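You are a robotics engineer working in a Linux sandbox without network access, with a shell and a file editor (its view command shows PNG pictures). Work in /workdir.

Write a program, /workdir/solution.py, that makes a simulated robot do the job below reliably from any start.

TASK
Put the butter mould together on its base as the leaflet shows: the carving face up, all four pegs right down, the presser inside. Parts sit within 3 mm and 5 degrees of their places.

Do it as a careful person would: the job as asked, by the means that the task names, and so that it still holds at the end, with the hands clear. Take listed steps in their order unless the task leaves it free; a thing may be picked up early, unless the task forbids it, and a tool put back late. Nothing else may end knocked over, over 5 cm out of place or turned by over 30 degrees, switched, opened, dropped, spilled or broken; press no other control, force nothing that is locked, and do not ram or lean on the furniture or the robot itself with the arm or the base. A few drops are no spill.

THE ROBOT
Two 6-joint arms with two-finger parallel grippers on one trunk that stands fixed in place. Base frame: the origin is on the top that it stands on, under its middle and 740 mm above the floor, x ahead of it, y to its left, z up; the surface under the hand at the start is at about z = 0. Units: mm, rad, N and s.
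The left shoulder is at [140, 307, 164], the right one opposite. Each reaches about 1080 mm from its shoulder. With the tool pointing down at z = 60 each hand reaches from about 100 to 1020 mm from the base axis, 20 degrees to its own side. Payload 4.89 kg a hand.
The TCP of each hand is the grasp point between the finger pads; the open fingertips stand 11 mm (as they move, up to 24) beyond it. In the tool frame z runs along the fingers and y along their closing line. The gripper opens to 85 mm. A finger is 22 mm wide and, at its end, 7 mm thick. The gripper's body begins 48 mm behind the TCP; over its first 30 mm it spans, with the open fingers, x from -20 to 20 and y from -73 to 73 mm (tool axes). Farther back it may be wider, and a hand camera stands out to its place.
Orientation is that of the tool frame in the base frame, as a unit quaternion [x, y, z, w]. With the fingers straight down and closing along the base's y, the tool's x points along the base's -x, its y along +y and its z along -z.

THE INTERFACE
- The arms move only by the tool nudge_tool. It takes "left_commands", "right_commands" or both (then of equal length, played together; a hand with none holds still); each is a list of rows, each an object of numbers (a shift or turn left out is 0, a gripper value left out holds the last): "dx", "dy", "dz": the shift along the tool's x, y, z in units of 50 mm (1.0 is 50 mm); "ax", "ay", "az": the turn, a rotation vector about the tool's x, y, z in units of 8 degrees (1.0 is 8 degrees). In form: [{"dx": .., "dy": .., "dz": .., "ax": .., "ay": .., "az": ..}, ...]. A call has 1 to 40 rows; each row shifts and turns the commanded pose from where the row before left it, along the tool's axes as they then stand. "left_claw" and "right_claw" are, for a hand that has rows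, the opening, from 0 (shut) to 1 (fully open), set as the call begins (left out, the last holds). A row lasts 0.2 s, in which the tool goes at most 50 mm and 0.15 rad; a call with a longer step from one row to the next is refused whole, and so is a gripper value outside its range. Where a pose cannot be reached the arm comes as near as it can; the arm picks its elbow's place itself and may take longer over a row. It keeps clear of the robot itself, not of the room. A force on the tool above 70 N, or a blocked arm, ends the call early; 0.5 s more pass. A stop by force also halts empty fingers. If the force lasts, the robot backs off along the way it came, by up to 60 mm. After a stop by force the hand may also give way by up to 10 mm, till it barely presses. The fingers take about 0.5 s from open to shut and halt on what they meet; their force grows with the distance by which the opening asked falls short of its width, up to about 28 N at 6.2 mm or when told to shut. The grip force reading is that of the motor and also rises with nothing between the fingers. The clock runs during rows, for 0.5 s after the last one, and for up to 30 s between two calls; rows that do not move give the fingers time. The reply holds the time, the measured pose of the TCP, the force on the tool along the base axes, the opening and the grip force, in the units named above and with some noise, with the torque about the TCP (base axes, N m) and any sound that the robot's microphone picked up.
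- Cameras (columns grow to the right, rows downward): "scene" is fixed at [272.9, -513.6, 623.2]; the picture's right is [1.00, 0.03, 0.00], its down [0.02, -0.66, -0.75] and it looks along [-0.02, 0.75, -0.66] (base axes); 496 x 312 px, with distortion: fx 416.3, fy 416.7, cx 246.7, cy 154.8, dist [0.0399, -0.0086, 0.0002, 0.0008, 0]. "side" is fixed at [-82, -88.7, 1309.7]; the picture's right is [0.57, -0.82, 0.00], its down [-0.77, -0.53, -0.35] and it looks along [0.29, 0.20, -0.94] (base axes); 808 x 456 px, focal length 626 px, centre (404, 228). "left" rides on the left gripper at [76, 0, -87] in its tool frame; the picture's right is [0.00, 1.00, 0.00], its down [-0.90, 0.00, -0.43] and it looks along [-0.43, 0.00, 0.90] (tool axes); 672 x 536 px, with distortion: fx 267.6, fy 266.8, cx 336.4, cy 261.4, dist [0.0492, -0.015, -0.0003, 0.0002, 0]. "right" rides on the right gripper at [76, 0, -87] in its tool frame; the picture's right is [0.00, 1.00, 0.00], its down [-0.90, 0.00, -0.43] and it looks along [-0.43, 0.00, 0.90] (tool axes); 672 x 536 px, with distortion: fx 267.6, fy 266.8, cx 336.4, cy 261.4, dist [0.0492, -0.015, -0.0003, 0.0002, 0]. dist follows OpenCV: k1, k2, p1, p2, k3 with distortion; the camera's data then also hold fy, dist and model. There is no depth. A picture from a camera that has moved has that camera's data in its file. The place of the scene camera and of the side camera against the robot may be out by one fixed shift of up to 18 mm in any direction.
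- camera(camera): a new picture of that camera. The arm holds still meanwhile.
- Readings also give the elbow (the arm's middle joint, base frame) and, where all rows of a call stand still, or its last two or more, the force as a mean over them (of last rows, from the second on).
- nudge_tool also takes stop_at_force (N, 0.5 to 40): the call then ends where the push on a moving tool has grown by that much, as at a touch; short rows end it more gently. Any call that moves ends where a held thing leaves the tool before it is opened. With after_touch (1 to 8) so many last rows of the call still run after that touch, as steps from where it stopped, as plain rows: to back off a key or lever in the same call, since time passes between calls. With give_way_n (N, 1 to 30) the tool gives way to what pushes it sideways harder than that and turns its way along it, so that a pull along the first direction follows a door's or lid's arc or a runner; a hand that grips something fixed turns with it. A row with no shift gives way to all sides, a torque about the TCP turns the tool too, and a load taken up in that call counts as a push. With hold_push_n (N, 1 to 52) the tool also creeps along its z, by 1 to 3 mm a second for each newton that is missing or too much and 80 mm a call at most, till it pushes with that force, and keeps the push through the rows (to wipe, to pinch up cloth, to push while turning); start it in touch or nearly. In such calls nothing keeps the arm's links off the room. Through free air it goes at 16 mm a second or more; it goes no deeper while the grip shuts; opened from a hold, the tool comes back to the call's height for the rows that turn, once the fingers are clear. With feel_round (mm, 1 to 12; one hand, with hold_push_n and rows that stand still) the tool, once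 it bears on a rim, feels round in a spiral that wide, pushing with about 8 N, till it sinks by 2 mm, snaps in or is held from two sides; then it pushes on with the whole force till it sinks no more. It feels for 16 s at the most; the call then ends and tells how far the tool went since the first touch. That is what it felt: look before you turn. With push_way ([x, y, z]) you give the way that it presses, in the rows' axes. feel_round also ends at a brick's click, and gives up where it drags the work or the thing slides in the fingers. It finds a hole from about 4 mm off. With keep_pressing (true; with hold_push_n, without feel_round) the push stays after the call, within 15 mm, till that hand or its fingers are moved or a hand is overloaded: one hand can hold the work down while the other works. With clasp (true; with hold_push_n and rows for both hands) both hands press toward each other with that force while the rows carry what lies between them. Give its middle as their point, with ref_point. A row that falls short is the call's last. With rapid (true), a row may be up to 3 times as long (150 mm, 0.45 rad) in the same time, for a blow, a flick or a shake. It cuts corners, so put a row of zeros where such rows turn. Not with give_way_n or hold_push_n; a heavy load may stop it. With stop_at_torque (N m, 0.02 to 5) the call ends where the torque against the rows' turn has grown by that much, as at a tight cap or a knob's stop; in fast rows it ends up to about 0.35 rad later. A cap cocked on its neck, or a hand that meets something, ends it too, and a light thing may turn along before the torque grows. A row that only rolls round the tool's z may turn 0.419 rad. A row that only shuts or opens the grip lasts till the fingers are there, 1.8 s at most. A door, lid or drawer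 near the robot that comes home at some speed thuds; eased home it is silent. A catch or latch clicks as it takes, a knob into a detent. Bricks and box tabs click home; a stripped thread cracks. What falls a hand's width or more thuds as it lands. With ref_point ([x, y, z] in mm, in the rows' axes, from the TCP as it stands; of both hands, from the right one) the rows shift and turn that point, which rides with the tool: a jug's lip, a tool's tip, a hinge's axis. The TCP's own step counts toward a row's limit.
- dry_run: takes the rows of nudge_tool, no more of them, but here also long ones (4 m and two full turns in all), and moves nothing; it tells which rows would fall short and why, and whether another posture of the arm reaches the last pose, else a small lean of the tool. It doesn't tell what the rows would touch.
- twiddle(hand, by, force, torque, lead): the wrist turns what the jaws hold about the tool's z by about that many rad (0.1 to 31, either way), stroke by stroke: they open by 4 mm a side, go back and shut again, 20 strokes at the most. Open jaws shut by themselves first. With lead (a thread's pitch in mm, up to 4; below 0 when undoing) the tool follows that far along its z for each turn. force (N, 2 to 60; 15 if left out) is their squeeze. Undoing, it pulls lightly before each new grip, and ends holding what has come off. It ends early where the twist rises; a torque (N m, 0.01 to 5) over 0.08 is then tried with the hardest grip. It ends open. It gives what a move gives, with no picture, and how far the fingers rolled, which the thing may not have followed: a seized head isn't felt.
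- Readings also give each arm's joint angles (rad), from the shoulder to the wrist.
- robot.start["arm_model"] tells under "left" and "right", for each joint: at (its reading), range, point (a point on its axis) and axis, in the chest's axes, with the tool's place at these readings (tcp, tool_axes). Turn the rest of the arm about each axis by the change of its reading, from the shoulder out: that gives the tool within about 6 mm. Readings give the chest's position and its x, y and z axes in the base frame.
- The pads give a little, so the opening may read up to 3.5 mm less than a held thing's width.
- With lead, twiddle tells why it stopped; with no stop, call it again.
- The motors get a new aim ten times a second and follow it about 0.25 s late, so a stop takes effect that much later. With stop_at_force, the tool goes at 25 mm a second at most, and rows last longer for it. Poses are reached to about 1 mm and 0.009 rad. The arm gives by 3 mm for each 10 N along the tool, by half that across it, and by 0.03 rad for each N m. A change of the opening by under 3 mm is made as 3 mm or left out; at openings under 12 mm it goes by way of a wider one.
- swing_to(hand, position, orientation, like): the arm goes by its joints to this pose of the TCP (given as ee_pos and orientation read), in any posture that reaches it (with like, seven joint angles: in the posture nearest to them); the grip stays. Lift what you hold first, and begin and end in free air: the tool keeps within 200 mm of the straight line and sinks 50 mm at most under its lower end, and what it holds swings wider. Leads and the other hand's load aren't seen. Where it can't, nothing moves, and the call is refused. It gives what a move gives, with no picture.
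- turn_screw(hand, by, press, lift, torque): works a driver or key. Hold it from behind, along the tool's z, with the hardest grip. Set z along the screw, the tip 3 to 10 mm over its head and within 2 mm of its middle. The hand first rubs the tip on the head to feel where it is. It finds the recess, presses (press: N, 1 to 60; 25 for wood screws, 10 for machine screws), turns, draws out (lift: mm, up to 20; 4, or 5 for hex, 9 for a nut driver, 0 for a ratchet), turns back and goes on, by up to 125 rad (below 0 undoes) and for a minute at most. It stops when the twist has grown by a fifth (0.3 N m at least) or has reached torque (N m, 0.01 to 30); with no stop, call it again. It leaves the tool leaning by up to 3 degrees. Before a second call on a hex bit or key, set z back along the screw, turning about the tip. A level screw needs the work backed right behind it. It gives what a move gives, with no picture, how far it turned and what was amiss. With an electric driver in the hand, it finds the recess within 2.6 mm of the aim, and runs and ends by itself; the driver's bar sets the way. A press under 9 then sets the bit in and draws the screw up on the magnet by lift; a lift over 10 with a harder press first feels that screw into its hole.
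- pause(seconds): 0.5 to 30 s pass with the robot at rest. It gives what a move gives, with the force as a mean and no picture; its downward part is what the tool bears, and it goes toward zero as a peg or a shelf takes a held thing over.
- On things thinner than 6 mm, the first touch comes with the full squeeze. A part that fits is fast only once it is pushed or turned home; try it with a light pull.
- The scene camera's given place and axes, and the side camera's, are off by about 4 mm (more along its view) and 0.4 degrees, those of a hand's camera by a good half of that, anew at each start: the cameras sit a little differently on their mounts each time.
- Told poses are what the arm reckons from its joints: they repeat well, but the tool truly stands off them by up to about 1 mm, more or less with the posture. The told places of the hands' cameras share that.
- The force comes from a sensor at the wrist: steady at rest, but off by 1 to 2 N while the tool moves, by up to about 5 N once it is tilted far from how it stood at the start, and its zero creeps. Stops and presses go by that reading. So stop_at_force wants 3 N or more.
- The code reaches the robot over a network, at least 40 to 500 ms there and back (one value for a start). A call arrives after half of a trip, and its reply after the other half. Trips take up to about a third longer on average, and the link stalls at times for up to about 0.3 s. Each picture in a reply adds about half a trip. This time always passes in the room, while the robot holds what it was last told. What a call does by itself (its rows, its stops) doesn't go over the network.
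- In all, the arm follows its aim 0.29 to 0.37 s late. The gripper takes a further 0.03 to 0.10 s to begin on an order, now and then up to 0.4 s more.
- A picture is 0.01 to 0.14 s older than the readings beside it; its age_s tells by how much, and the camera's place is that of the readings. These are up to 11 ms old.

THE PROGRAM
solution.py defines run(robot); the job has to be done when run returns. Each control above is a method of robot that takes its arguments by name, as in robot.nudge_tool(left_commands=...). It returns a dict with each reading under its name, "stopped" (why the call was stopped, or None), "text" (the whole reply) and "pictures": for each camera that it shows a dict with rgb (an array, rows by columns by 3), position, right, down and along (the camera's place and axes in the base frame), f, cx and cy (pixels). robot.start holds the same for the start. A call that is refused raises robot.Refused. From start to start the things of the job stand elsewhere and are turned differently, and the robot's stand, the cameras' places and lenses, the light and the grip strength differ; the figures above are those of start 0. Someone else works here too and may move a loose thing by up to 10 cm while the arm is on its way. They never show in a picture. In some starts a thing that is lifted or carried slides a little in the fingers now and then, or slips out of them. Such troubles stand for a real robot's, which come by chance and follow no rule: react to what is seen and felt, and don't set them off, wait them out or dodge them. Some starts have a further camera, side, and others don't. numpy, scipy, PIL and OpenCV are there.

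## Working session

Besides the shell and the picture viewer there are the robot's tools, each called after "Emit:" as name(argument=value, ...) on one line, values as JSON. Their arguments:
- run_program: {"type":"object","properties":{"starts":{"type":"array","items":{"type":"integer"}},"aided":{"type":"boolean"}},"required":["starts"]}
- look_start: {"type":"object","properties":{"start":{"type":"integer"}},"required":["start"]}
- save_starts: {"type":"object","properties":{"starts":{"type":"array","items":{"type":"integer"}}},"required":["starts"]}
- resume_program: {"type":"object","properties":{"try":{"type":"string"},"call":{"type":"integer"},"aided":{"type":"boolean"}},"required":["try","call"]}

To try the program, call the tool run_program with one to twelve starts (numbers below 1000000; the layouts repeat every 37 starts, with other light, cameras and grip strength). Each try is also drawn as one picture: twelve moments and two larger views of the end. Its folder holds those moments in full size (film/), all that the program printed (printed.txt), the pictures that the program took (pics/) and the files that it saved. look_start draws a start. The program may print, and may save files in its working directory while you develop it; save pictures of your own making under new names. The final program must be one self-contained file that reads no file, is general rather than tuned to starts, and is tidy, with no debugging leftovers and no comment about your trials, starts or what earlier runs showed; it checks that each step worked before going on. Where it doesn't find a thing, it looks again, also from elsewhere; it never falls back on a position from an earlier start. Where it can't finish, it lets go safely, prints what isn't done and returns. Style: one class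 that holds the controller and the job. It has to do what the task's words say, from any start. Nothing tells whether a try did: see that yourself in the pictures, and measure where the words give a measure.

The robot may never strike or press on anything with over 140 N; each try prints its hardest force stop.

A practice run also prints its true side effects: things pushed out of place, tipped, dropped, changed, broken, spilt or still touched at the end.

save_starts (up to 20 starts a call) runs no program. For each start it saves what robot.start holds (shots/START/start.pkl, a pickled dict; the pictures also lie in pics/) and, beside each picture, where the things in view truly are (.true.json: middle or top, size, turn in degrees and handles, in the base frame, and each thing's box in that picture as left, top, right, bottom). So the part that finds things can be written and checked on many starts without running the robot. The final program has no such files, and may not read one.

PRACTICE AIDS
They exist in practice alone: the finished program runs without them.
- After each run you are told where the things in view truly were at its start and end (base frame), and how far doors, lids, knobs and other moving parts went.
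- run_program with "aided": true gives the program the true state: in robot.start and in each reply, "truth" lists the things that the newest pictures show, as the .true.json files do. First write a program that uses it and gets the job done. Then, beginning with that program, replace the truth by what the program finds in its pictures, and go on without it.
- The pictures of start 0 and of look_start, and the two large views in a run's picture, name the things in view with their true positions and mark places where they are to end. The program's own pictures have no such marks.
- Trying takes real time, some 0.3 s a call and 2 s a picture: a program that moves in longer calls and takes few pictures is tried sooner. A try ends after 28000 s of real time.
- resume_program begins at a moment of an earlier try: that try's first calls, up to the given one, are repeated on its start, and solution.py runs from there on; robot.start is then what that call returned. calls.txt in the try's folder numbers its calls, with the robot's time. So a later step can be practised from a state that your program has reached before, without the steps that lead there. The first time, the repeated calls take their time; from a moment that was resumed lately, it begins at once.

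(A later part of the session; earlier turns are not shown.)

```bash
cd /workdir && cat src/a_geometry.py src/b_parts.py; cat dev/hook_log.py dev/drop_part.py dev/taps.sh
```

```text
"""Puts the butter mould together on its base: plate, end boards, side boards, pegs, presser.

Lengths are in mm and angles in rad. Poses are 4 x 4 matrices in the robot's base frame unless
said otherwise. A part's own frame has x along its length, z up and its origin under its middle.
"""
import functools
import itertools
from types import SimpleNamespace as Record

import cv2
import numpy as np
from scipy.ndimage import distance_transform_edt, gaussian_filter1d
from scipy.sparse.csgraph import dijkstra
from scipy.spatial.transform import Rotation

inv = np.linalg.inv
norm = np.linalg.norm
UP = np.array([0.0, 0.0, 1.0])
SIGNS = (1, -1)


# ---------------------------------------------------------------------------------------------
# Poses

def make_pose(position=(0, 0, 0), turn=(0, 0, 0)):
    """The pose with this position and this rotation vector."""
    pose = np.eye(4)
    pose[:3, :3] = Rotation.from_rotvec(turn).as_matrix()
    pose[:3, 3] = position
    return pose


def flat_pose(x, y, z=0.0, yaw=0.0):
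    return make_pose((x, y, z), (0, 0, yaw))


def tool_down(x, y, z, yaw=0.0, pitch=0.0):
    """A tool pose with the fingers down; the hand's camera looks a little toward yaw."""
    return flat_pose(x, y, z, yaw) @ make_pose(turn=(0, np.pi + pitch, 0))


def raised(pose, height):
    return flat_pose(0, 0, height) @ pose


def backed(tool, distance):
    return tool @ flat_pose(0, 0, -distance)


def tilt(tool):
    """The angle by which the fingers point away from straight down."""
    return np.arccos(np.clip(-tool[2, 2], -1, 1))


def carry(pose, points):
    """Points given in the frame of the pose, in the frame around it."""
    return points @ pose[:3, :3].T + pose[:3, 3]


def turn_of(pose):
    return Rotation.from_matrix(pose[:3, :3]).as_rotvec()


def gap_between(a, b):
    """The distance and the angle between two poses."""
    return norm(a[:3, 3] - b[:3, 3]), norm(turn_of(inv(a) @ b))


def blend(a, b, share):
    """The pose that lies this share of the way from a to b."""
    pose = a @ make_pose(turn=share * turn_of(inv(a) @ b))
    pose[:3, 3] = a[:3, 3] + share * (b[:3, 3] - a[:3, 3])
    return pose


def straight(a, b, step):
    """Poses on the straight way from a to b, at most a step apart, without a itself."""
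    length, angle = gap_between(a, b)
    count = max(1, int(np.ceil(max(length, 350 * angle) / step)))
    return [blend(a, b, (i + 1) / count) for i in range(count)]


def unit(vectors):
    return (vectors + 1e-12) / norm(vectors + 1e-12, axis=-1, keepdims=True)


def grid(*axes):
    return np.array(list(itertools.product(*axes)), float)


# ---------------------------------------------------------------------------------------------
# The things on the table: solid boxes for clearance and hiding, edges for measuring

def box(x, y, z):
    """A box given by three ranges; a single number stands for plus and minus that."""
    low, high = np.array([(-r, r) if np.isscalar(r) else r for r in (x, y, z)], float).T
    return make_pose((low + high) / 2), (high - low) / 2


def line(a, b, spacing=3.0):
    """Rows of point and direction along a straight edge."""
    a, b = np.array(a, float), np.array(b, float)
    length = norm(b - a)
    count = max(2, int(length / spacing))
    shares = np.linspace(2, length - 2, count) / length
    return np.c_[a + shares[:, None] * (b - a), np.tile((b - a) / length, (count, 1))]


def rim(half_x, half_y, z, spacing=3.0):
    corners = [(half_x, half_y, z), (-half_x, half_y, z), (-half_x, -half_y, z), (half_x, -half_y, z)]
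    return np.vstack([line(corners[i - 1], corners[i], spacing) for i in range(4)])


def circle(x, y, z, radius, count=20):
    angles = np.arange(count) * 2 * np.pi / count
    cos, sin, zero = np.cos(angles), np.sin(angles), np.zeros(count)
    return np.c_[x + radius * cos, y + radius * sin, z + zero, -sin, cos, zero]


def flank(radius, low, high):
    """Rows of radius, height and the normal's slope along the side of a turned shape."""
    return grid([radius], np.arange(low, high, 2.0), [0])


def rounding(radius, height, size, sign):
    """The same for a rounded upper (+1) or lower (-1) corner of a turned shape."""
    slopes = np.radians(np.arange(2, 60, 2.0)) * sign
    return np.c_[radius - size * (1 - np.cos(slopes)), height + size * (np.sin(slopes) - sign), slopes]


def post(radius, low, high):
    """Two crossed boxes that nearly fill a cylinder."""
    pose, half = box(0.7 * radius, 0.7 * radius, (low, high))
    return [(pose, half), (pose @ flat_pose(0, 0, 0, np.pi / 4), half)]


def petal_edges():
    sides = np.vstack([line((8.5, y, 14), (16.5, y, 14)) for y in (2.25, -2.25)])
    turns = [flat_pose(0, 0, 0, angle) for angle in np.arange(12) * np.pi / 6]
    return np.vstack([np.c_[carry(turn, sides[:, :3]), carry(turn, sides[:, 3:])] for turn in turns])


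def slab_edges(half_x, half_y, low, high, spacing=3.0):
    posts = [line((x, y, low), (x, y, high)) for x, y in grid((half_x, -half_x), (half_y, -half_y))]
    return np.vstack([rim(half_x, half_y, low, spacing), rim(half_x, half_y, high, spacing), *posts])


def board_edges(half_profile):
    profile = half_profile + [(-x, z) for x, z in reversed(half_profile)]
    edges = []
    for (x0, z0), (x1, z1) in zip(profile, profile[1:] + profile[:1]):
        edges += [line((x0, y, z0), (x1, y, z1)) for y in (8, -8)] + [line((x0, -8, z0), (x0, 8, z0), 2)]
    return np.vstack(edges)


def frame_boxes(inner_x, inner_y, height):
    """The base's material round a recess."""
    return ([box(x, 70, (0, height)) for x in ((inner_x, 100), (-100, -inner_x))]
            + [box(100, y, (0, height)) for y in ((inner_y, 70), (-70, -inner_y))])


def pinch(width, closing, height, slides=(0,), depths=(6, 3, 0, -3)):
    """Two opposite faces to take a part by: their distance, the turns that lay the fingers' closing
    line across them, the places on them, and how far beyond such a place the fingertips may stand."""
    return Record(width=width, closing=closing, height=height, slides=slides, depths=depths)


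ACROSS = [flat_pose(0, 0, 0, yaw) for yaw in (0, np.pi)]
ALONG = [flat_pose(0, 0, 0, sign * np.pi / 2) for sign in SIGNS]
AROUND = [flat_pose(0, 0, 0, yaw) for yaw in np.arange(12) * np.pi / 6]
UPRIGHT = [make_pose(turn=(sign * np.pi / 2, 0, 0)) for sign in SIGNS]

POCKET_Z, SEAT_Z, BOARD_HEIGHT, PEG_SHAFT = 18.0, 22.0, 55.0, 65.0
HOLE_RADIUS = 4.6
HOLES = grid((63, -63), (38, -38))
BLOCK_HOLES = [flat_pose(x, 0, 8) for x in (-75, -25, 25, 75)]
LEAFLET_LEAN = make_pose(turn=(-np.radians(28), 0, 0))

# foot: half of the underside's size; rolls: the turns about x, in degrees, in which it can rest;
# slack: how far above its seat a seated part may be measured
KINDS = {
    "base": Record(
        height=26, rolls=[0],
        boxes=[box(100, 70, (0, POCKET_Z)), *frame_boxes(71.8, 46.8, 26), *frame_boxes(55.2, 30.2, SEAT_Z)],
        edges=np.vstack([slab_edges(100, 70, 0, 26, 4), rim(71.8, 46.8, 26), rim(55.2, 30.2, SEAT_Z),
                         *(circle(x, y, SEAT_Z, HOLE_RADIUS) for x, y in HOLES)])),
    "plate": Record(
        height=14, foot=(54.5, 29.5), rolls=[0, 180, 90], slack=1.8,
        pinches=[pinch(59, ACROSS, 11.5, (0, 15, -15, 30, -30)), pinch(14, UPRIGHT, 7, (35, -35), [6])],
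        boxes=[box(54.3, 29.3, (0.4, 13.6))],
        edges=np.vstack([slab_edges(54.3, 29.3, 0.4, 13.6), petal_edges()])),
    "end board": Record(
        height=BOARD_HEIGHT, foot=(46, 8), rolls=[0, 90, 180], slack=2.2,
        pinches=[pinch(16, ACROSS, 38, (0, 15, -15), [6]), pinch(59, ALONG, 42),
                 pinch(55, UPRIGHT, 27.5, (0, 20, -20)), pinch(16, ACROSS, 17, (0, 30, -30), [6])],
        boxes=[box(46, 8, (0, 27.3)), box(29.5, 8, (0, BOARD_HEIGHT))],
        edges=np.vstack([board_edges([(46, 0), (46, 27.3), (29.5, 27.3), (29.5, BOARD_HEIGHT)]),
                         *(circle(x, 0, 27.3, HOLE_RADIUS) for x in (38, -38))])),
    "side board": Record(
        height=BOARD_HEIGHT, foot=(54.5, 8), rolls=[0, 90, 180], slack=2.2,
        pinches=[pinch(16, ACROSS, 38, (0, 10, -10, 25, -25, 40, -40), [6]),
                 pinch(55, UPRIGHT, 27.5, (0, 20, -20, 35, -35)), pinch(16, ACROSS, 17, (0, 35, -35), [6])],
        boxes=[box(54.5, 8, (0, BOARD_HEIGHT)), box(71, 8, (27.7, BOARD_HEIGHT))],
        edges=np.vstack([board_edges([(54.5, 0), (54.5, 27.7), (71, 27.7), (71, BOARD_HEIGHT)]),
                         *(circle(x, 0, BOARD_HEIGHT, HOLE_RADIUS) for x in (63, -63))])),
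    "peg": Record(
        height=81, foot=(0, 0), rolls=[87], slack=4.5,
        pinches=[pinch(15, AROUND, 74, depths=(6, 3)), pinch(8, AROUND, 28, depths=(6, 3))],
        boxes=post(4, 0, PEG_SHAFT) + post(7.5, PEG_SHAFT, 80),
        edges=circle(0, 0, 0.3, 3.8, 36),
        turned=np.vstack([flank(4, 2, PEG_SHAFT), flank(7.5, PEG_SHAFT + 1, 77),
                          rounding(7.5, PEG_SHAFT, 0.5, -1), rounding(7.5, 81, 3.3, 1)])),
    "presser": Record(
        height=84, foot=(54, 29), rolls=[0, 101], slack=3.0,
        pinches=[pinch(32, AROUND, 66, depths=[6]), pinch(18, AROUND, 32, depths=[6]),
                 pinch(12, UPRIGHT, 6, (35, -35), [6])],
        boxes=[box(53.8, 28.8, (0.4, 11.6))] + post(9, 12, 60) + post(16, 60, 82),
        edges=slab_edges(53.8, 28.8, 0.4, 11.6),
        turned=np.vstack([flank(9, 24, 56), flank(16, 64, 78), rounding(16, 84, 6, 1)])),
    "peg block": Record(height=36, rolls=[0], boxes=[box(100, 25, (0, 36))], edges=slab_edges(100, 25, 0, 36, 4)),
    "carving": Record(height=14, boxes=[], edges=petal_edges()),
    "leaflet": Record(
        boxes=[(LEAFLET_LEAN @ make_pose((0, 25, 149)), np.array([210, 25, 149.0])),
               box(210, (50, 195), (0, 100)), box(210, (135, 195), (0, 265))]),
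    "open fingers": Record(
        boxes=[],
        edges=np.vstack([edge for y in (42.5, -42.5) for edge in (
            line((-10.5, y, 4), (-10.5, y, -10), 2), line((9, y, 10.4), (-9, y, 10.4), 2),
            line((11, y, 7.35), (11, 1.19 * y, 7.35), 1))])),
}


def solid_of(things):
    """The boxes of these things in the base frame."""
    return [(thing.pose @ pose, half) for thing in things for pose, half in KINDS[thing.kind].boxes]


def box_distance(points, boxes):
    """How far each point is outside the nearest box (negative inside)."""
    to_box = inv(np.array([pose for pose, _ in boxes]))
    halves = np.array([half for _, half in boxes])
    x, y, z = (np.abs(points @ to_box[:, i, :3].T + to_box[:, i, 3]) - halves[:, i] for i in range(3))
    outside = np.sqrt(np.maximum(x, 0) ** 2 + np.maximum(y, 0) ** 2 + np.maximum(z, 0) ** 2)
    return (outside + np.minimum(np.maximum(np.maximum(x, y), z), 0)).min(-1)


def part_balls(kind, pose):
    """Rows of centre and radius that outline a part at this pose."""
    shape = KINDS[kind]
    balls = [(*point, 0) for point in shape.edges[::5, :3]]
    balls += [(0, 0, height, radius) for radius, height, slope in getattr(shape, "turned", [])[::3] if not slope]
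    return placed(pose, np.array(balls))


def placed(pose, balls):
    return np.c_[carry(pose, balls[:, :3]), balls[:, 3]]


def bottom(balls):
    return (balls[:, 2] - balls[:, 3]).min()


def middle(thing):
    return carry(thing.pose, KINDS[thing.kind].height / 2 * UP)


def resting(kind, turn):
    """The pose of a thing that is turned so and touches the table, its middle over the origin."""
    pose = make_pose(turn=turn) @ flat_pose(0, 0, -KINDS[kind].height / 2)
    return raised(pose, -bottom(part_balls(kind, pose)))


def alike(kind):
    """The turns of a thing that leave it looking the same."""
    return AROUND if kind == "peg" else ACROSS


def seats(kind):
    """Where the leaflet puts parts of this kind, in the frame of the mould's base."""
    return {
        "plate": [flat_pose(0, 0, POCKET_Z)],
        "end board": [flat_pose(63 * sign, 0, SEAT_Z, np.pi / 2) for sign in SIGNS],
        "side board": [flat_pose(0, 38 * sign, SEAT_Z) for sign in SIGNS],
        "peg": [flat_pose(x, y, SEAT_Z + BOARD_HEIGHT - PEG_SHAFT) for x, y in HOLES],
        "presser": [flat_pose(0, 0, POCKET_Z + KINDS["plate"].height)],
    }[kind]



def misfit(kind, seat, pose):
    """How far a part's ends are beside their places, how high its highest corner is, and its lean."""
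    offset, foot = inv(seat) @ pose, KINDS[kind].foot
    return (norm(offset[:2, 3]) + foot[0] * abs(offset[1, 0]), offset[2, 3] + np.abs(offset[2, :2]) @ foot,
            np.arccos(min(offset[2, 2], 1)))

import pickle, traceback, time, builtins
np.set_printoptions(suppress=True, linewidth=200, precision=2)
LOG = open('log.txt', 'w')
def say(*a): builtins.print(*a, file=LOG, flush=True)
def print(*a): say('PRINT', *a); builtins.print(*a)
def six(T): return np.r_[T[:3, 3], np.degrees(turn_of(T))]
class Spy:
    def __init__(s, r): s.r = r; s.start = r.start; s.Refused = r.Refused; s.n = 0; s.truth = r.start.get('truth')
    def __getattr__(s, name):
        f = getattr(s.r, name)
        def g(**k):
            o = f(**k); s.n += 1
            if o.get('truth'): s.truth = o['truth']
            if name not in ('camera', 'dry_run'):
                h = 'left' if 'left_commands' in k or k.get('hand') == 'left' else 'right'
                opts = {a[:7]: (round(b, 2) if isinstance(b, float) else b) for a, b in k.items() if 'commands' not in a}
                say(f"  #{s.n} t{o['t']:.1f} {h[0]} rows{len(k.get(h + '_commands', []))} {opts or ''} pos", np.array(o[h + '_ee_pos']), 'F', np.array(o[h + '_ft_force']), 'w %.1f g %.0f' % (o[h + '_width'], o[h + '_grasp_force']), (o['stopped'] or '')[8:70])
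                t = o['text']
                extra = [l for l in t.split('\n') if not l.startswith(('t:', 'left_', 'right_', 'chest', 'truth', 'left joints', 'right joints', 'stopped in', 'stops so far'))]
                if any(x.strip() for x in extra): say('      TEXT', ' | '.join(extra)[:300])
            return o
        return g
VIEWS = []; QUIET = []
_fit = fit_thing
def lite(t): return Record(kind=t.kind, pose=t.pose, agreement=getattr(t, 'agreement', 0))
def fit_thing(views, kind, pose, others, **o):
    f = _fit(views, kind, pose, others, **o)
    if len(views) < 2 and not QUIET and o.get('reaches') is not COARSE and not ('pivot' in o and o['reaches'] is FINE):
        say(f'    fit v{views[-1].n} {kind} a{f.agreement:.2f} n{f.count} at', f.pose[:3, 3], 'step', six(inv(pose) @ f.pose))
        VIEWS[views[-1].n].fits.append((Record(kind=kind, pose=pose), f, [lite(t) for t in others], {k: v for k, v in o.items() if k != 'mounts'}))
    return f
_better = better_fit
def better_fit(fit, rivals):
    b = _better(fit, rivals)
    if b is not fit: say(f'    RIVAL {b.kind} a{fit.agreement:.2f}->{b.agreement:.2f} n{b.count}', six(inv(fit.pose) @ b.pose))
    return b
class Dev(MouldBuilder):
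    def look(s, hand):
        v = super().look(hand); v.n = len(VIEWS)
        w = Record(**{k: x for k, x in vars(v).items() if k not in ('image', 'free', 'wood', 'rgb')})
        w.jpg = cv2.imencode('.png', v.rgb)[1]; w.fits = []; w.truth = s.robot.truth; w.call = s.robot.n
        w.load = s.load[hand] and Record(kind=s.load[hand].kind, grip=s.load[hand].grip)
        VIEWS.append(w); say(f'  #{s.robot.n} look v{v.n}'); return v
    def sight(s, hand, seat, *a):
        t, h = super().sight(hand, seat, *a); say('    SIGHT', s.load[hand].kind, 'h %.1f' % h, six(inv(t) @ s.load[hand].pose)); return t, h
    def refit(s, views, thing, **o):
        f = super().refit(views, thing, **o)
        if len(views) > 1: say(f'    refit {thing.kind} a{f.agreement:.2f} n{f.count} at', middle(f), 'step', six(inv(thing.pose) @ f.pose))
        return f
    def search(s, views, wood, kind, place):
        f = super().search(views, wood, kind, place); say(f'    SEARCH {kind} a{f.agreement:.2f} m{f.merit:.2f} at', middle(f), 'up', f.pose[:3, 2]); return f
    def take_stock(s, views, place=None):
        say('STOCK views', [v.n for v in views]); t0 = time.time()
        STOCKS.append(Record(views=[v.n for v in views], things=[Record(kind=t.kind, pose=t.pose, seat=t.seat) for t in s.things], leaflet=s.leaflet, held=[i for i, t in enumerate(s.things) if any(t is u for u in s.load.values())], mount=dict(s.mount), calibrated=s.calibrated, focus=place))
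        r = super().take_stock(views, place); say('   took %.0f s' % (time.time() - t0), 'missing', [t.kind for t in s.things if t.pose is None], 'undone', s.undone(), 'wall', s.wall); return r
    def register(s, views): QUIET.append(1); super().register(views); QUIET.pop()
    last_focus = None
    def look_round(s, place): s.last_focus = place; say('ROUND', place); return super().look_round(place)
    def note_seat(s, part):
        super().note_seat(part)
        for pl in s.free_seats(part.kind, part):
            m = misfit(part.kind, pl, part.pose)
            if m[0] < 20: say('    SEAT', part.kind, np.array(m) * [1, 1, 57.3], part.seat is not None)
STOCKS = []
def wrap(name):
    f = getattr(MouldBuilder, name)
    def g(s, *a, **k):
        say(name.upper(), *[x if isinstance(x, str) else x.kind if hasattr(x, 'kind') else f'w{x.width} c{x.cost} tilt{np.degrees(tilt(x.tool)):.0f}' for x in a if isinstance(x, (str, Record))])
        return f(s, *a, **k)
    setattr(Dev, name, g)
for n in ('take', 'put', 'survey', 'fetch', 'park', 'travel', 'set_down', 'hand_over', 'lay_down', 'review', 'relays'): wrap(n)
def dump():
    pickle.dump(VIEWS, open('views.pkl', 'wb')); pickle.dump(STOCKS, open('stocks.pkl', 'wb'))
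MOST_TROUBLES = 6
def run(robot):
    m = Dev(Spy(robot))
    try: m.build(); m.finish()
    except Exception:
        say(traceback.format_exc()); print(traceback.format_exc()[-120:])
    dump()
class Dropper(Dev):
    """Lets one part fall near its place on the mould."""
    def __init__(s, robot):
        super().__init__(robot)
        s.rng = np.random.default_rng(int(np.asarray(robot.start['pictures']['left']['rgb']).sum()))
        s.drop_at, s.puts = int(s.rng.choice(DROP_AT)), 0
    def put(s, hand, place):
        s.puts += 1
        if s.puts != s.drop_at + 1:
            return super().put(hand, place)
        s.hover(hand, place)
        shift = s.rng.normal(0, DROP_SPREAD, 2)
        say('DROP', s.load[hand].kind, shift)
        s.focus = s.tool(hand)[:3, 3]
        s.lead(hand, straight(s.aim[hand], flat_pose(*shift, 3) @ s.aim[hand], 20))
        part = s.load[hand]; s.load[hand] = None; w = s.opening(hand)
        s.lead(hand, straight(s.aim[hand], flat_pose(*s.rng.normal(0, 15, 2), 3) @ s.aim[hand], 10), w + 6)
        s.set_fingers(hand, w + 6)
        s.focus = s.tool(hand)[:3, 3]; part.pose = None; s.dropped = part
        raise RuntimeError(f'dropped {part.kind}')
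    def undone(s):
        todo = super().undone(); d = getattr(s, 'dropped', None)
        if d is not None and d.seat is not None and d.pose is not None and not any(s.load.values()) and (not todo or ORDER.index(todo[0]) >= ORDER.index(d.kind)) and getattr(s, 'was_put', 0):
            return []
        return todo
    def let_go(s, hand):
        s.was_put = hasattr(s, 'dropped'); return super().let_go(hand)
def run(robot):
    m = Dropper(Spy(robot))
    try: m.build(); m.finish()
    except Exception:
        say(traceback.format_exc()); print(traceback.format_exc()[-120:])
    dump()
#!/bin/bash
for d in runs/$1*; do echo -n "${d#runs/}:"; grep -E "^TAKE|SIGHT|^PRINT|^SURVEY|^ROUND|^SET_DOWN|^HAND_OVER|^LAY|^PUT" $d/log.txt | awk '{if($1=="TAKE"){printf " | %s",substr($3,1,3)} else if($1=="PUT")n=0; else if($1=="SIGHT"){n++; if(n>2){for(i=1;i<NF;i++)if($i=="h")printf " %s",$(i+1)}} else if($1=="PRINT"){$1="";printf " [%s]",$0} else printf " %s",$1}'; echo; done
```

Emit:
run_program(starts=[16], aided=true)

```text
start 16: the program ran to its end; ended at 713 s after 289 calls; force stops 0; side effects: none; picture: runs/026_start16/film.png
truly, at the start (base frame, mm): mould base middle [154.0, 152.0, 13.0], turned 71.0 degrees; carved plate middle [377.0, 489.0, 7.0], turned -59.0 degrees; end board middle [175.0, -39.0, 28.0], turned -134.0 degrees; side board middle [430.0, 364.0, 28.0], turned 161.0 degrees; end board middle [392.0, -128.0, 28.0], turned -40.0 degrees; side board middle [381.0, 247.0, 28.0], turned -102.0 degrees; corner peg middle [347.0, 121.0, 49.0], turned -103.0 degrees; corner peg middle [336.0, 73.0, 49.0], turned -103.0 degrees; corner peg middle [324.0, 24.0, 49.0], turned -103.0 degrees; corner peg middle [313.0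, -25.0, 49.0], turned -103.0 degrees; butter presser middle [166.0, -180.0, 42.0], turned 147.0 degrees; leaflet middle [663.0, 126.0, 133.0], turned -91.0 degrees; buttermilk basin middle [650.0, -310.0, 43.0], turned -90.0 degrees; butter paddle middle [530.0, 624.0, 7.0], turned 93.0 degrees; peg block middle [330.0, 48.0, 18.0], turned -103.0 degrees
truly, at the end (base frame, mm): mould base middle [154.0, 153.0, 13.0], turned 72.0 degrees; carved plate middle [155.0, 153.0, 25.0], turned -108.0 degrees; end board middle [136.0, 93.0, 50.0], turned 162.0 degrees; side board middle [119.0, 164.0, 50.0], turned 72.0 degrees; end board middle [175.0, 213.0, 50.0], turned -18.0 degrees; side board middle [191.0, 142.0, 50.0], turned -108.0 degrees; corner peg middle [172.0, 82.0, 53.0], turned 132.0 degrees; corner peg middle [363.0, 289.0, 6.0], turned -115.0 degrees; corner peg middle [100.0, 105.0, 53.0], turned -108.0 degrees; corner peg middle [313.0, -25.0, 49.0], turned -104.0 degrees; butter presser middle [166.0, -180.0, 42.0], turned 147.0 degrees
dropped peg
the peg had to be put down
The mould is put together.
```

```bash
cd /workdir && dev/taps.sh 026; grep -nE "^[A-Z]|SEARCH|took|PRINT|SEAT" runs/026_start16/log.txt | sed -n '/DROP/,$p' | grep -v TRAVEL | head -70
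```

```text
026_start16: SURVEY | pla 0.5 | end 1.7 | end 0.3 | sid 0.2 | sid 0.3 | peg -0.0 | peg [ dropped peg] ROUND | peg LAY_DOWN [ the peg had to be put down] ROUND | peg -0.4 ROUND [ The mould is put together.]
481:DROP peg [-9.04 -0.01]
485:PRINT dropped peg
486:REVIEW
487:ROUND [ 94.7 122.2 219.9]
511:STOCK views [57, 58, 59, 60, 61]
516:    SEAT plate [0.4  0.9  0.36] True
518:    SEAT side board [1.16 0.19 0.36] True
520:    SEAT side board [1.62 0.24 0.91] True
522:    SEAT end board [0.96 0.27 0.6 ] True
524:    SEAT end board [0.74 0.93 0.89] True
527:    SEAT peg [2.14 0.57 1.49] True
529:    SEARCH peg a0.78 m1.13 at [ 56.15 118.33  24.26] up [-0.84  0.29 -0.46]
530:    SEAT peg [  9.3   30.66 117.26] False
531:    SEARCH peg a0.56 m0.84 at [616.06 662.     6.02] up [-0.99 -0.09  0.05]
532:   took 11 s missing [] undone ['peg', 'presser'] wall 899.0
533:FETCH peg
534:RELAYS peg
535:TAKE left peg w15 c0.0 tilt120
555:RELAYS peg
556:LAY_DOWN left
563:PRINT the peg had to be put down
564:REVIEW
568:ROUND [355.68 292.18  22.91]
592:STOCK views [66, 67, 68, 69, 70, 71]
598:    SEAT side board [0.99 0.72 0.48] True
600:    SEAT side board [1.77 0.9  0.26] True
603:    SEAT end board [1.09 0.31 0.36] True
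607:    SEAT peg [1.48 1.83 1.2 ] True
610:    SEARCH peg a0.96 m1.36 at [324.38  22.85  47.99] up [-0. -0.  1.]
611:    SEARCH peg a0.81 m1.14 at [363.46 288.81   6.1 ] up [-0.95  0.32  0.05]
612:   took 2 s missing [] undone ['peg', 'presser'] wall 899.0
613:FETCH peg
614:TAKE left peg w15 c0.0 tilt0
631:PUT left
667:    SEAT peg [0.07 0.11 0.47] True
671:REVIEW
672:ROUND [155.13 153.64  13.1 ]
696:STOCK views [79, 80, 81, 82, 83, 84]
701:    SEAT plate [0.63 0.8  0.36] True
703:    SEAT side board [1.23 0.04 0.27] True
705:    SEAT side board [1.45 0.26 0.61] True
707:    SEAT end board [0.82 0.27 0.35] True
709:    SEAT end board [0.86 0.16 0.36] True
712:    SEAT peg [1.88 0.31 1.46] True
714:    SEAT peg [1.83 0.5  0.51] True
716:   took 2 s missing [] undone [] wall 899.0
717:PARK left
719:PARK right
721:PRINT The mould is put together.
```

View /workdir/runs/026_start16/film.png

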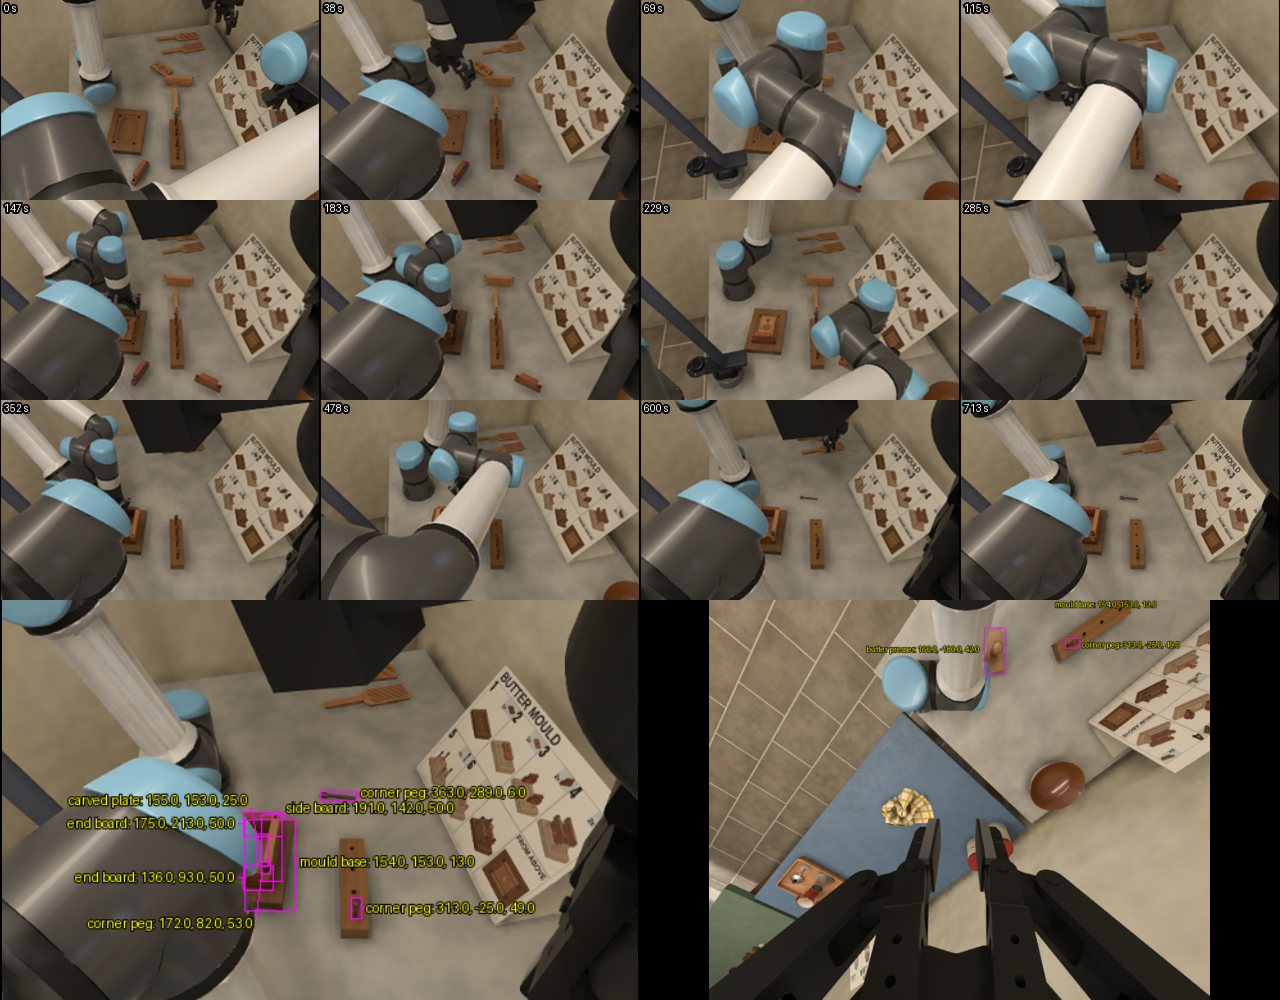

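```bash
cd /workdir && sed -n 511,532p runs/026_start16/log.txt; sed -n 592,612p runs/026_start16/log.txt; cat src/e_search.py
```

```text
STOCK views [57, 58, 59, 60, 61]
    refit base a0.92 n874 at [155.01 153.34  13.23] step [-0.36 -0.54  0.12 -0.03 -0.08 -0.01]
    refit peg block a0.90 n482 at [331.37  48.22  18.46] step [-0.27 -0.64  0.24 -0.01  0.02 -0.22]
    refit presser a0.91 n291 at [ 166.61 -180.49   42.05] step [-0.92  0.41  0.58 -0.02  0.04  0.2 ]
    refit plate a0.89 n317 at [154.99 152.98  25.79] step [-0.14 -0.53  0.39  0.21  0.43 -0.01]
    SEAT plate [0.4  0.9  0.36] True
    refit side board a0.92 n480 at [191.81 142.14  49.8 ] step [-0.15 -0.19  0.84 -0.47  0.59  0.14]
    SEAT side board [1.16 0.19 0.36] True
    refit side board a0.95 n740 at [120.   164.92  49.81] step [-0.7  -0.86  1.2  -1.    0.89 -0.07]
    SEAT side board [1.62 0.24 0.91] True
    refit end board a0.91 n222 at [136.1   93.73  49.85] step [ 0.51 -0.58  0.45  0.26  0.36  0.14]
    SEAT end board [0.96 0.27 0.6 ] True
    refit end board a0.76 n186 at [174.48 213.5   50.14] step [-0.11  0.32  0.89  0.49 -0.12  0.91]
    SEAT end board [0.74 0.93 0.89] True
    refit peg a0.67 n389 at [313.42 -24.46  49.27] step [ 0.06 -0.01  0.48  0.02  0.02 -0.11]
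    refit peg a0.92 n279 at [173.05  82.09  53.24] step [ 0.48 -0.55 -0.67 -0.38 -0.23 -0.  ]
    SEAT peg [2.14 0.57 1.49] True
    refit peg a0.29 n216 at [325.62  23.98  48.76] step [ 0.1  -0.63 -0.18 -0.    0.   -0.01]
    SEARCH peg a0.78 m1.13 at [ 56.15 118.33  24.26] up [-0.84  0.29 -0.46]
    SEAT peg [  9.3   30.66 117.26] False
    SEARCH peg a0.56 m0.84 at [616.06 662.     6.02] up [-0.99 -0.09  0.05]
   took 11 s missing [] undone ['peg', 'presser'] wall 899.0
STOCK views [66, 67, 68, 69, 70, 71]
    refit base a0.89 n699 at [154.49 153.3   12.62] step [-0.19  0.46 -0.61 -0.12 -0.03  0.01]
    refit peg block a0.90 n624 at [330.98  48.06  17.81] step [-0.23  0.32 -0.64 -0.06 -0.03 -0.21]
    refit presser a0.70 n188 at [ 165.98 -179.75   41.77] step [ 0.91 -0.31 -0.28 -0.05  0.03 -0.02]
    refit plate a0.89 n48 at [154.3  152.44  24.  ] step [-0.55 -0.06 -1.18 -0.29  0.26  0.12]
    refit side board a0.91 n346 at [191.4  142.05  49.81] step [-0.01  0.19  0.54  0.82  0.02 -0.05]
    SEAT side board [0.99 0.72 0.48] True
    refit side board a0.91 n300 at [119.86 164.7   49.73] step [ 0.07 -0.16  0.59  0.72 -0.2  -0.01]
    SEAT side board [1.77 0.9  0.26] True
    refit end board a0.93 n70 at [135.67  93.43  48.39] step [ 0.32  0.04 -0.82  0.52 -0.18  0.03]
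    refit end board a0.93 n128 at [174.65 213.37  49.47] step [-1.08 -0.62 -0.08 -1.01  0.6  -0.21]
    SEAT end board [1.09 0.31 0.36] True
    refit peg a0.72 n185 at [313.1  -25.07  48.72] step [-0.67  0.19 -0.55  0.02  0.01 -0.02]
    RIVAL peg a0.89->0.93 n141 [-0.8  -0.25  1.68 -0.97  0.78 -0.  ]
    refit peg a0.93 n141 at [172.79  82.2   53.95] step [-0.5  -0.38  1.27 -1.02  0.92  0.  ]
    SEAT peg [1.48 1.83 1.2 ] True
    refit peg a0.34 n1196 at [353.95 291.78  19.91] step [1.82 1.27 2.72 0.25 0.08 0.13]
    refit peg a0.39 n117 at [615.93 662.45   6.02] step [-0.38 -0.    0.09  0.   -0.11 -0.01]
    SEARCH peg a0.96 m1.36 at [324.38  22.85  47.99] up [-0. -0.  1.]
    SEARCH peg a0.81 m1.14 at [363.46 288.81   6.1 ] up [-0.95  0.32  0.05]
   took 2 s missing [] undone ['peg', 'presser'] wall 899.0

# ---------------------------------------------------------------------------------------------
# Finding things: the space that is wood from all sides is matched against each kind's shape

CELL = 3.0
MAP_X, MAP_Y = np.arange(-110, 720, CELL), np.arange(-680, 680, CELL)
NEAREST_WALL = 595.0
LAYERS = (4.0, 20.0, 48.0, 72.0)


def plane(xs, ys):
    return np.stack(np.broadcast_arrays(xs[:, None], ys[None], 0.0), -1)


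def on_sheet(places):
    """Places on the leaflet (to the right, upward) in the leaflet's frame."""
    return carry(LEAFLET_LEAN, np.insert(np.array(places, float), 1, 0, axis=1))


def find_leaflet(views):
    """The leaflet, by its two rows of brown drawings with white paper between them."""
    drawings = np.array([(-143, 194), (-42, 192), (55, 185), (155, 190), (-150, 52), (-50, 55), (52, 70), (150, 69)])
    inked = (drawings[:, None] + grid((-24, 0, 24), (-8, 8))).reshape(-1, 2)
    white = np.vstack([grid((-205, -100, 0, 100, 205), (55, 70, 185, 200)), grid(drawings[:4, 0], (15, 135, 150, 240))])
    points = on_sheet(np.vstack([inked, white]))
    weights = np.r_[np.full(len(inked), 1 / len(inked)), np.full(len(white), -1 / len(white))]
    tries = grid(np.arange(400, 660, 15), np.arange(-400, 401, 15), np.radians((-96, -90, -84)))
    for _ in range(2):
        cos, sin = np.cos(tries[:, 2:]), np.sin(tries[:, 2:])
        x, y, z = points.T
        spots = np.stack([tries[:, :1] + cos * x - sin * y, tries[:, 1:2] + sin * x + cos * y, z + 0 * cos], -1)
        scores = mean_wood(views, spots) @ weights
        best = tries[np.argsort(scores)[-max(1, np.sum(scores > scores.max() - 0.02)):]].mean(0)
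        tries = best + grid(np.arange(-21, 22, 3), np.arange(-21, 22, 3), np.radians(np.arange(-6, 7, 1.5)))
    return Record(kind="leaflet", pose=flat_pose(best[0], best[1], 0, best[2]), agreement=scores.max())


def off_sheet(view, leaflet):
    """An image that is 1 where neither the robot nor the leaflet's drawings are."""
    free = view.free.copy()
    blank(view, free, carry(leaflet.pose, on_sheet(grid(np.linspace(-210, 210, 5), (0, 100, 200, 297)))))
    return free


def mean_wood(views, points, leaflet=None):
    """How wooden a two-dimensional array of points looks in the pictures that show them."""
    wood, sight = 0, 0
    for view in views:
        pixels = pixels_of(view, points)
        free = sample(view.free if leaflet is None else off_sheet(view, leaflet), pixels)
        wood, sight = wood + free * sample(view.wood, pixels), sight + free
    return wood / np.maximum(sight, 1)


def wood_map(views, leaflet):
    """For each layer above the table, how surely each cell is wood as seen from all sides."""
    wood = np.array([mean_wood(views, plane(MAP_X, MAP_Y) + height * UP, leaflet) ** 3 for height in LAYERS])
    erase(wood, [leaflet])
    return wood


def erase(wood, things):
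    cells = plane(MAP_X, MAP_Y)
    for thing in things:
        near = norm(cells[..., :2] - thing.pose[:2, 3], axis=-1) < 300
        for layer, height in zip(wood, LAYERS):
            layer[near] *= box_distance(cells[near] + height * UP, solid_of([thing])) > 3


def stencil(boxes):
    """Weights over the map's layers: positive inside the boxes, negative in a band round their foot."""
    reach = int(max(norm(pose[:2, 3]) + norm(half) for pose, half in boxes) / CELL) + 4
    axis = CELL * np.arange(-reach, reach + 1)
    distance = np.array([box_distance(plane(axis, axis) + height * UP, boxes) for height in LAYERS])
    inside = distance < 0
    weights = inside / np.maximum(inside.sum((1, 2), keepdims=True), 1) / inside.any((1, 2)).sum()
    band = (distance[0] > 2) & (distance[0] < 10)
    weights[0] -= band / band.sum()
    return weights.astype(np.float32)


def likely_poses(wood, kind, stance, count):
    """The best matching poses of a kind that rests in this stance, with their scores."""
    best, yaws = np.full(wood.shape[1:], -1.0), np.zeros(wood.shape[1:])
    for yaw in np.radians(np.arange(0, 180 if abs(stance[2, 2]) > 0.99 else 360, 5)):
        weights = stencil(solid_of([Record(kind=kind, pose=flat_pose(0, 0, 0, yaw) @ stance)]))
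        score = sum(cv2.filter2D(layer, -1, weight, borderType=cv2.BORDER_CONSTANT)
                    for layer, weight in zip(wood, weights) if weight.any())
        yaws[score > best] = yaw
        best = np.maximum(best, score)
    found = []
    for _ in range(count):
        i, j = np.unravel_index(best.argmax(), best.shape)
        found.append((best[i, j], flat_pose(MAP_X[i], MAP_Y[j], 0, yaws[i, j]) @ stance))
        best[max(i - 12, 0):i + 13, max(j - 12, 0):j + 13] = -1
    return found


def find_wall(views):
    """The wall that stands just behind the table's left edge, a long straight step in colour."""
    ys = np.arange(NEAREST_WALL - 95, 950, 2.0)
    steps, sight = 0, 0
    for view in views:
        pixels = pixels_of(view, plane(np.arange(50, 500, 15.0), ys))
        colour, free = np.log(sample(view.image, pixels) + 6), sample(view.free, pixels) > 0.99
        free = free[:, 8:] & free[:, :-8]
        steps, sight = steps + (colour[:, 8:] - colour[:, :-8]) * free[..., None], sight + free
    scores = np.percentile(norm(steps, axis=2) / np.maximum(sight, 1), 35, axis=0)
    edge = ys[4:][np.argmax(scores > max(0.05, 0.7 * scores.max()))]
    return max(NEAREST_WALL, edge + 75)


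# ---------------------------------------------------------------------------------------------
# Finding a part that lies anyhow on other things: its edges are matched to unexplained ones in space

VOXEL = 4.0
SPACE = np.mgrid[-172:173:VOXEL, -172:173:VOXEL, 0:121:VOXEL].transpose(1, 2, 3, 0)


def straight_edges(view):
    """The end points of the picture's straight edges, in brightness and in colour."""
    red, green, _ = np.log(cv2.GaussianBlur(view.image, (0, 0), 0.8) + 20).transpose(2, 0, 1)
    found = [cv2.createLineSegmentDetector().detect(np.clip(image, 0, 255).astype(np.uint8))[0]
             for image in (120 * (green - np.median(green)) + 128, 350 * (red - green))]
    ends = np.vstack([np.zeros((1, 1, 4)) if lines is None else lines for lines in found]).reshape(-1, 2, 2)
    return ends[norm(ends[:, 1] - ends[:, 0], axis=1) > 10]


def edge_planes(view, points, known, leaflet):
    """How closely each point is seen on an edge that no known thing explains, and the normal
    of the plane through that edge and the eye."""
    ends, labels = straight_edges(view), np.zeros_like(view.free)
    for index, (a, b) in enumerate(ends.round().astype(int).tolist()):
        cv2.line(labels, a, b, index + 1)
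    labels *= off_sheet(view, leaflet)
    for thing in known:
        boxes = solid_of([other for other in known if other is not thing])
        for pixel in visible_edges(view, thing.kind, thing.pose, boxes)[1]:
            cv2.circle(labels, pixel.round().astype(int).tolist(), 3, 0, -1)
    distance, nearest = distance_transform_edt(labels == 0, return_indices=True)
    seen = carry(inv(view.camera), points)
    column, row = np.clip(project(view, seen).round().astype(int), 0, np.array(labels.shape[::-1]) - 1).T
    along = np.vstack([(1, 0), ends[:, 1] - ends[:, 0]])[labels[tuple(nearest[:, row, column])].astype(int)]
    closeness = np.exp(-(distance[row, column] * seen[:, 2] / view.focal[0] / VOXEL) ** 2)
    return closeness, unit(np.cross(seen, np.c_[along, 0 * row])) @ view.camera[:3, :3].T


def edge_field(views, points, known, leaflet):
    """For each point, the direction of the edge that runs through it; the longer, the more pictures agree."""
    closeness, normals = map(np.array, zip(*(edge_planes(view, points, known, leaflet) for view in views)))
    likely = np.flatnonzero(closeness.sum(0) > 1.5)
    likely = likely[box_distance(points[likely], solid_of(known)) > 1]
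    closeness, normals, field = closeness[:, likely], normals[:, likely], np.full_like(points, 1e-6)
    for a, b in itertools.combinations(normals, 2):
        along = unit(np.cross(a, b))
        votes = np.clip((closeness * np.exp(-((normals * along).sum(2) / 0.12) ** 2)).sum(0) - 1.5, 0, 1.5)
        better = votes > norm(field[likely], axis=1)
        field[likely[better]] = (votes[:, None] * along)[better]
    return field


def tumbled_poses(views, kind, place, known, leaflet, trials=100000):
    """The poses near a place in which a part's edges match best. Each trial lays a point of the
    part's edges on one of the field and spins the part round that edge; the best are then improved."""
    points = SPACE.reshape(-1, 3) + place * [1, 1, 0]
    field, random = edge_field(views, points, known, leaflet), np.random.default_rng(0)
    model = line((0, 0, 0), (0, 0, KINDS[kind].height)) if kind == "peg" else KINDS[kind].edges[::4]

    def frames(along):
        across = unit(np.cross(along, random.normal(size=along.shape)))
        return np.stack([along, across, np.cross(along, across)], 2)

    def score(poses):
        total = 0
        for edge in model:
            cells = ((poses[:, :3] @ np.r_[edge[:3], 1] - points[0]) / VOXEL).round().astype(int)
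            vectors = field[np.ravel_multi_index(cells.T, SPACE.shape[:3], mode="clip")]
            match = ((poses[:, :3, :3] @ edge[3:]) * unit(vectors)).sum(1) ** 4
            total += match * norm(vectors, axis=1) - (cells[:, 2] < -1)
        return total

    picks = random.choice(len(field), trials, p=(field ** 2).sum(1) / (field ** 2).sum())
    own = model[random.integers(len(model), size=trials)]
    poses = np.tile(np.eye(4), (trials, 1, 1))
    poses[:, :3, :3] = frames(unit(field[picks]) * random.choice(SIGNS, (trials, 1))) @ inv(frames(own[:, 3:]))
    poses[:, :3, 3] = points[picks] - np.einsum("nij,nj->ni", poses[:, :3, :3], own[:, :3])
    poses = poses[np.argsort(score(poses))[-2000:]]
    scores = score(poses)
    for _ in range(40):
        moved = poses @ make_pose(random.normal(0, 2, 3), random.normal(0, 0.06, 3))
        gains = score(moved) - scores
        poses[gains > 0], scores = moved[gains > 0], scores + np.maximum(gains, 0)
    found, corners = [], ride(poses, model[[0, len(model) // 3, -1], :3])
    for _ in range(24):
        found.append(poses[scores.argmax()])
        scores[norm(corners - corners[scores.argmax()], axis=2).max(1) < 12] = -np.inf
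    return found
```

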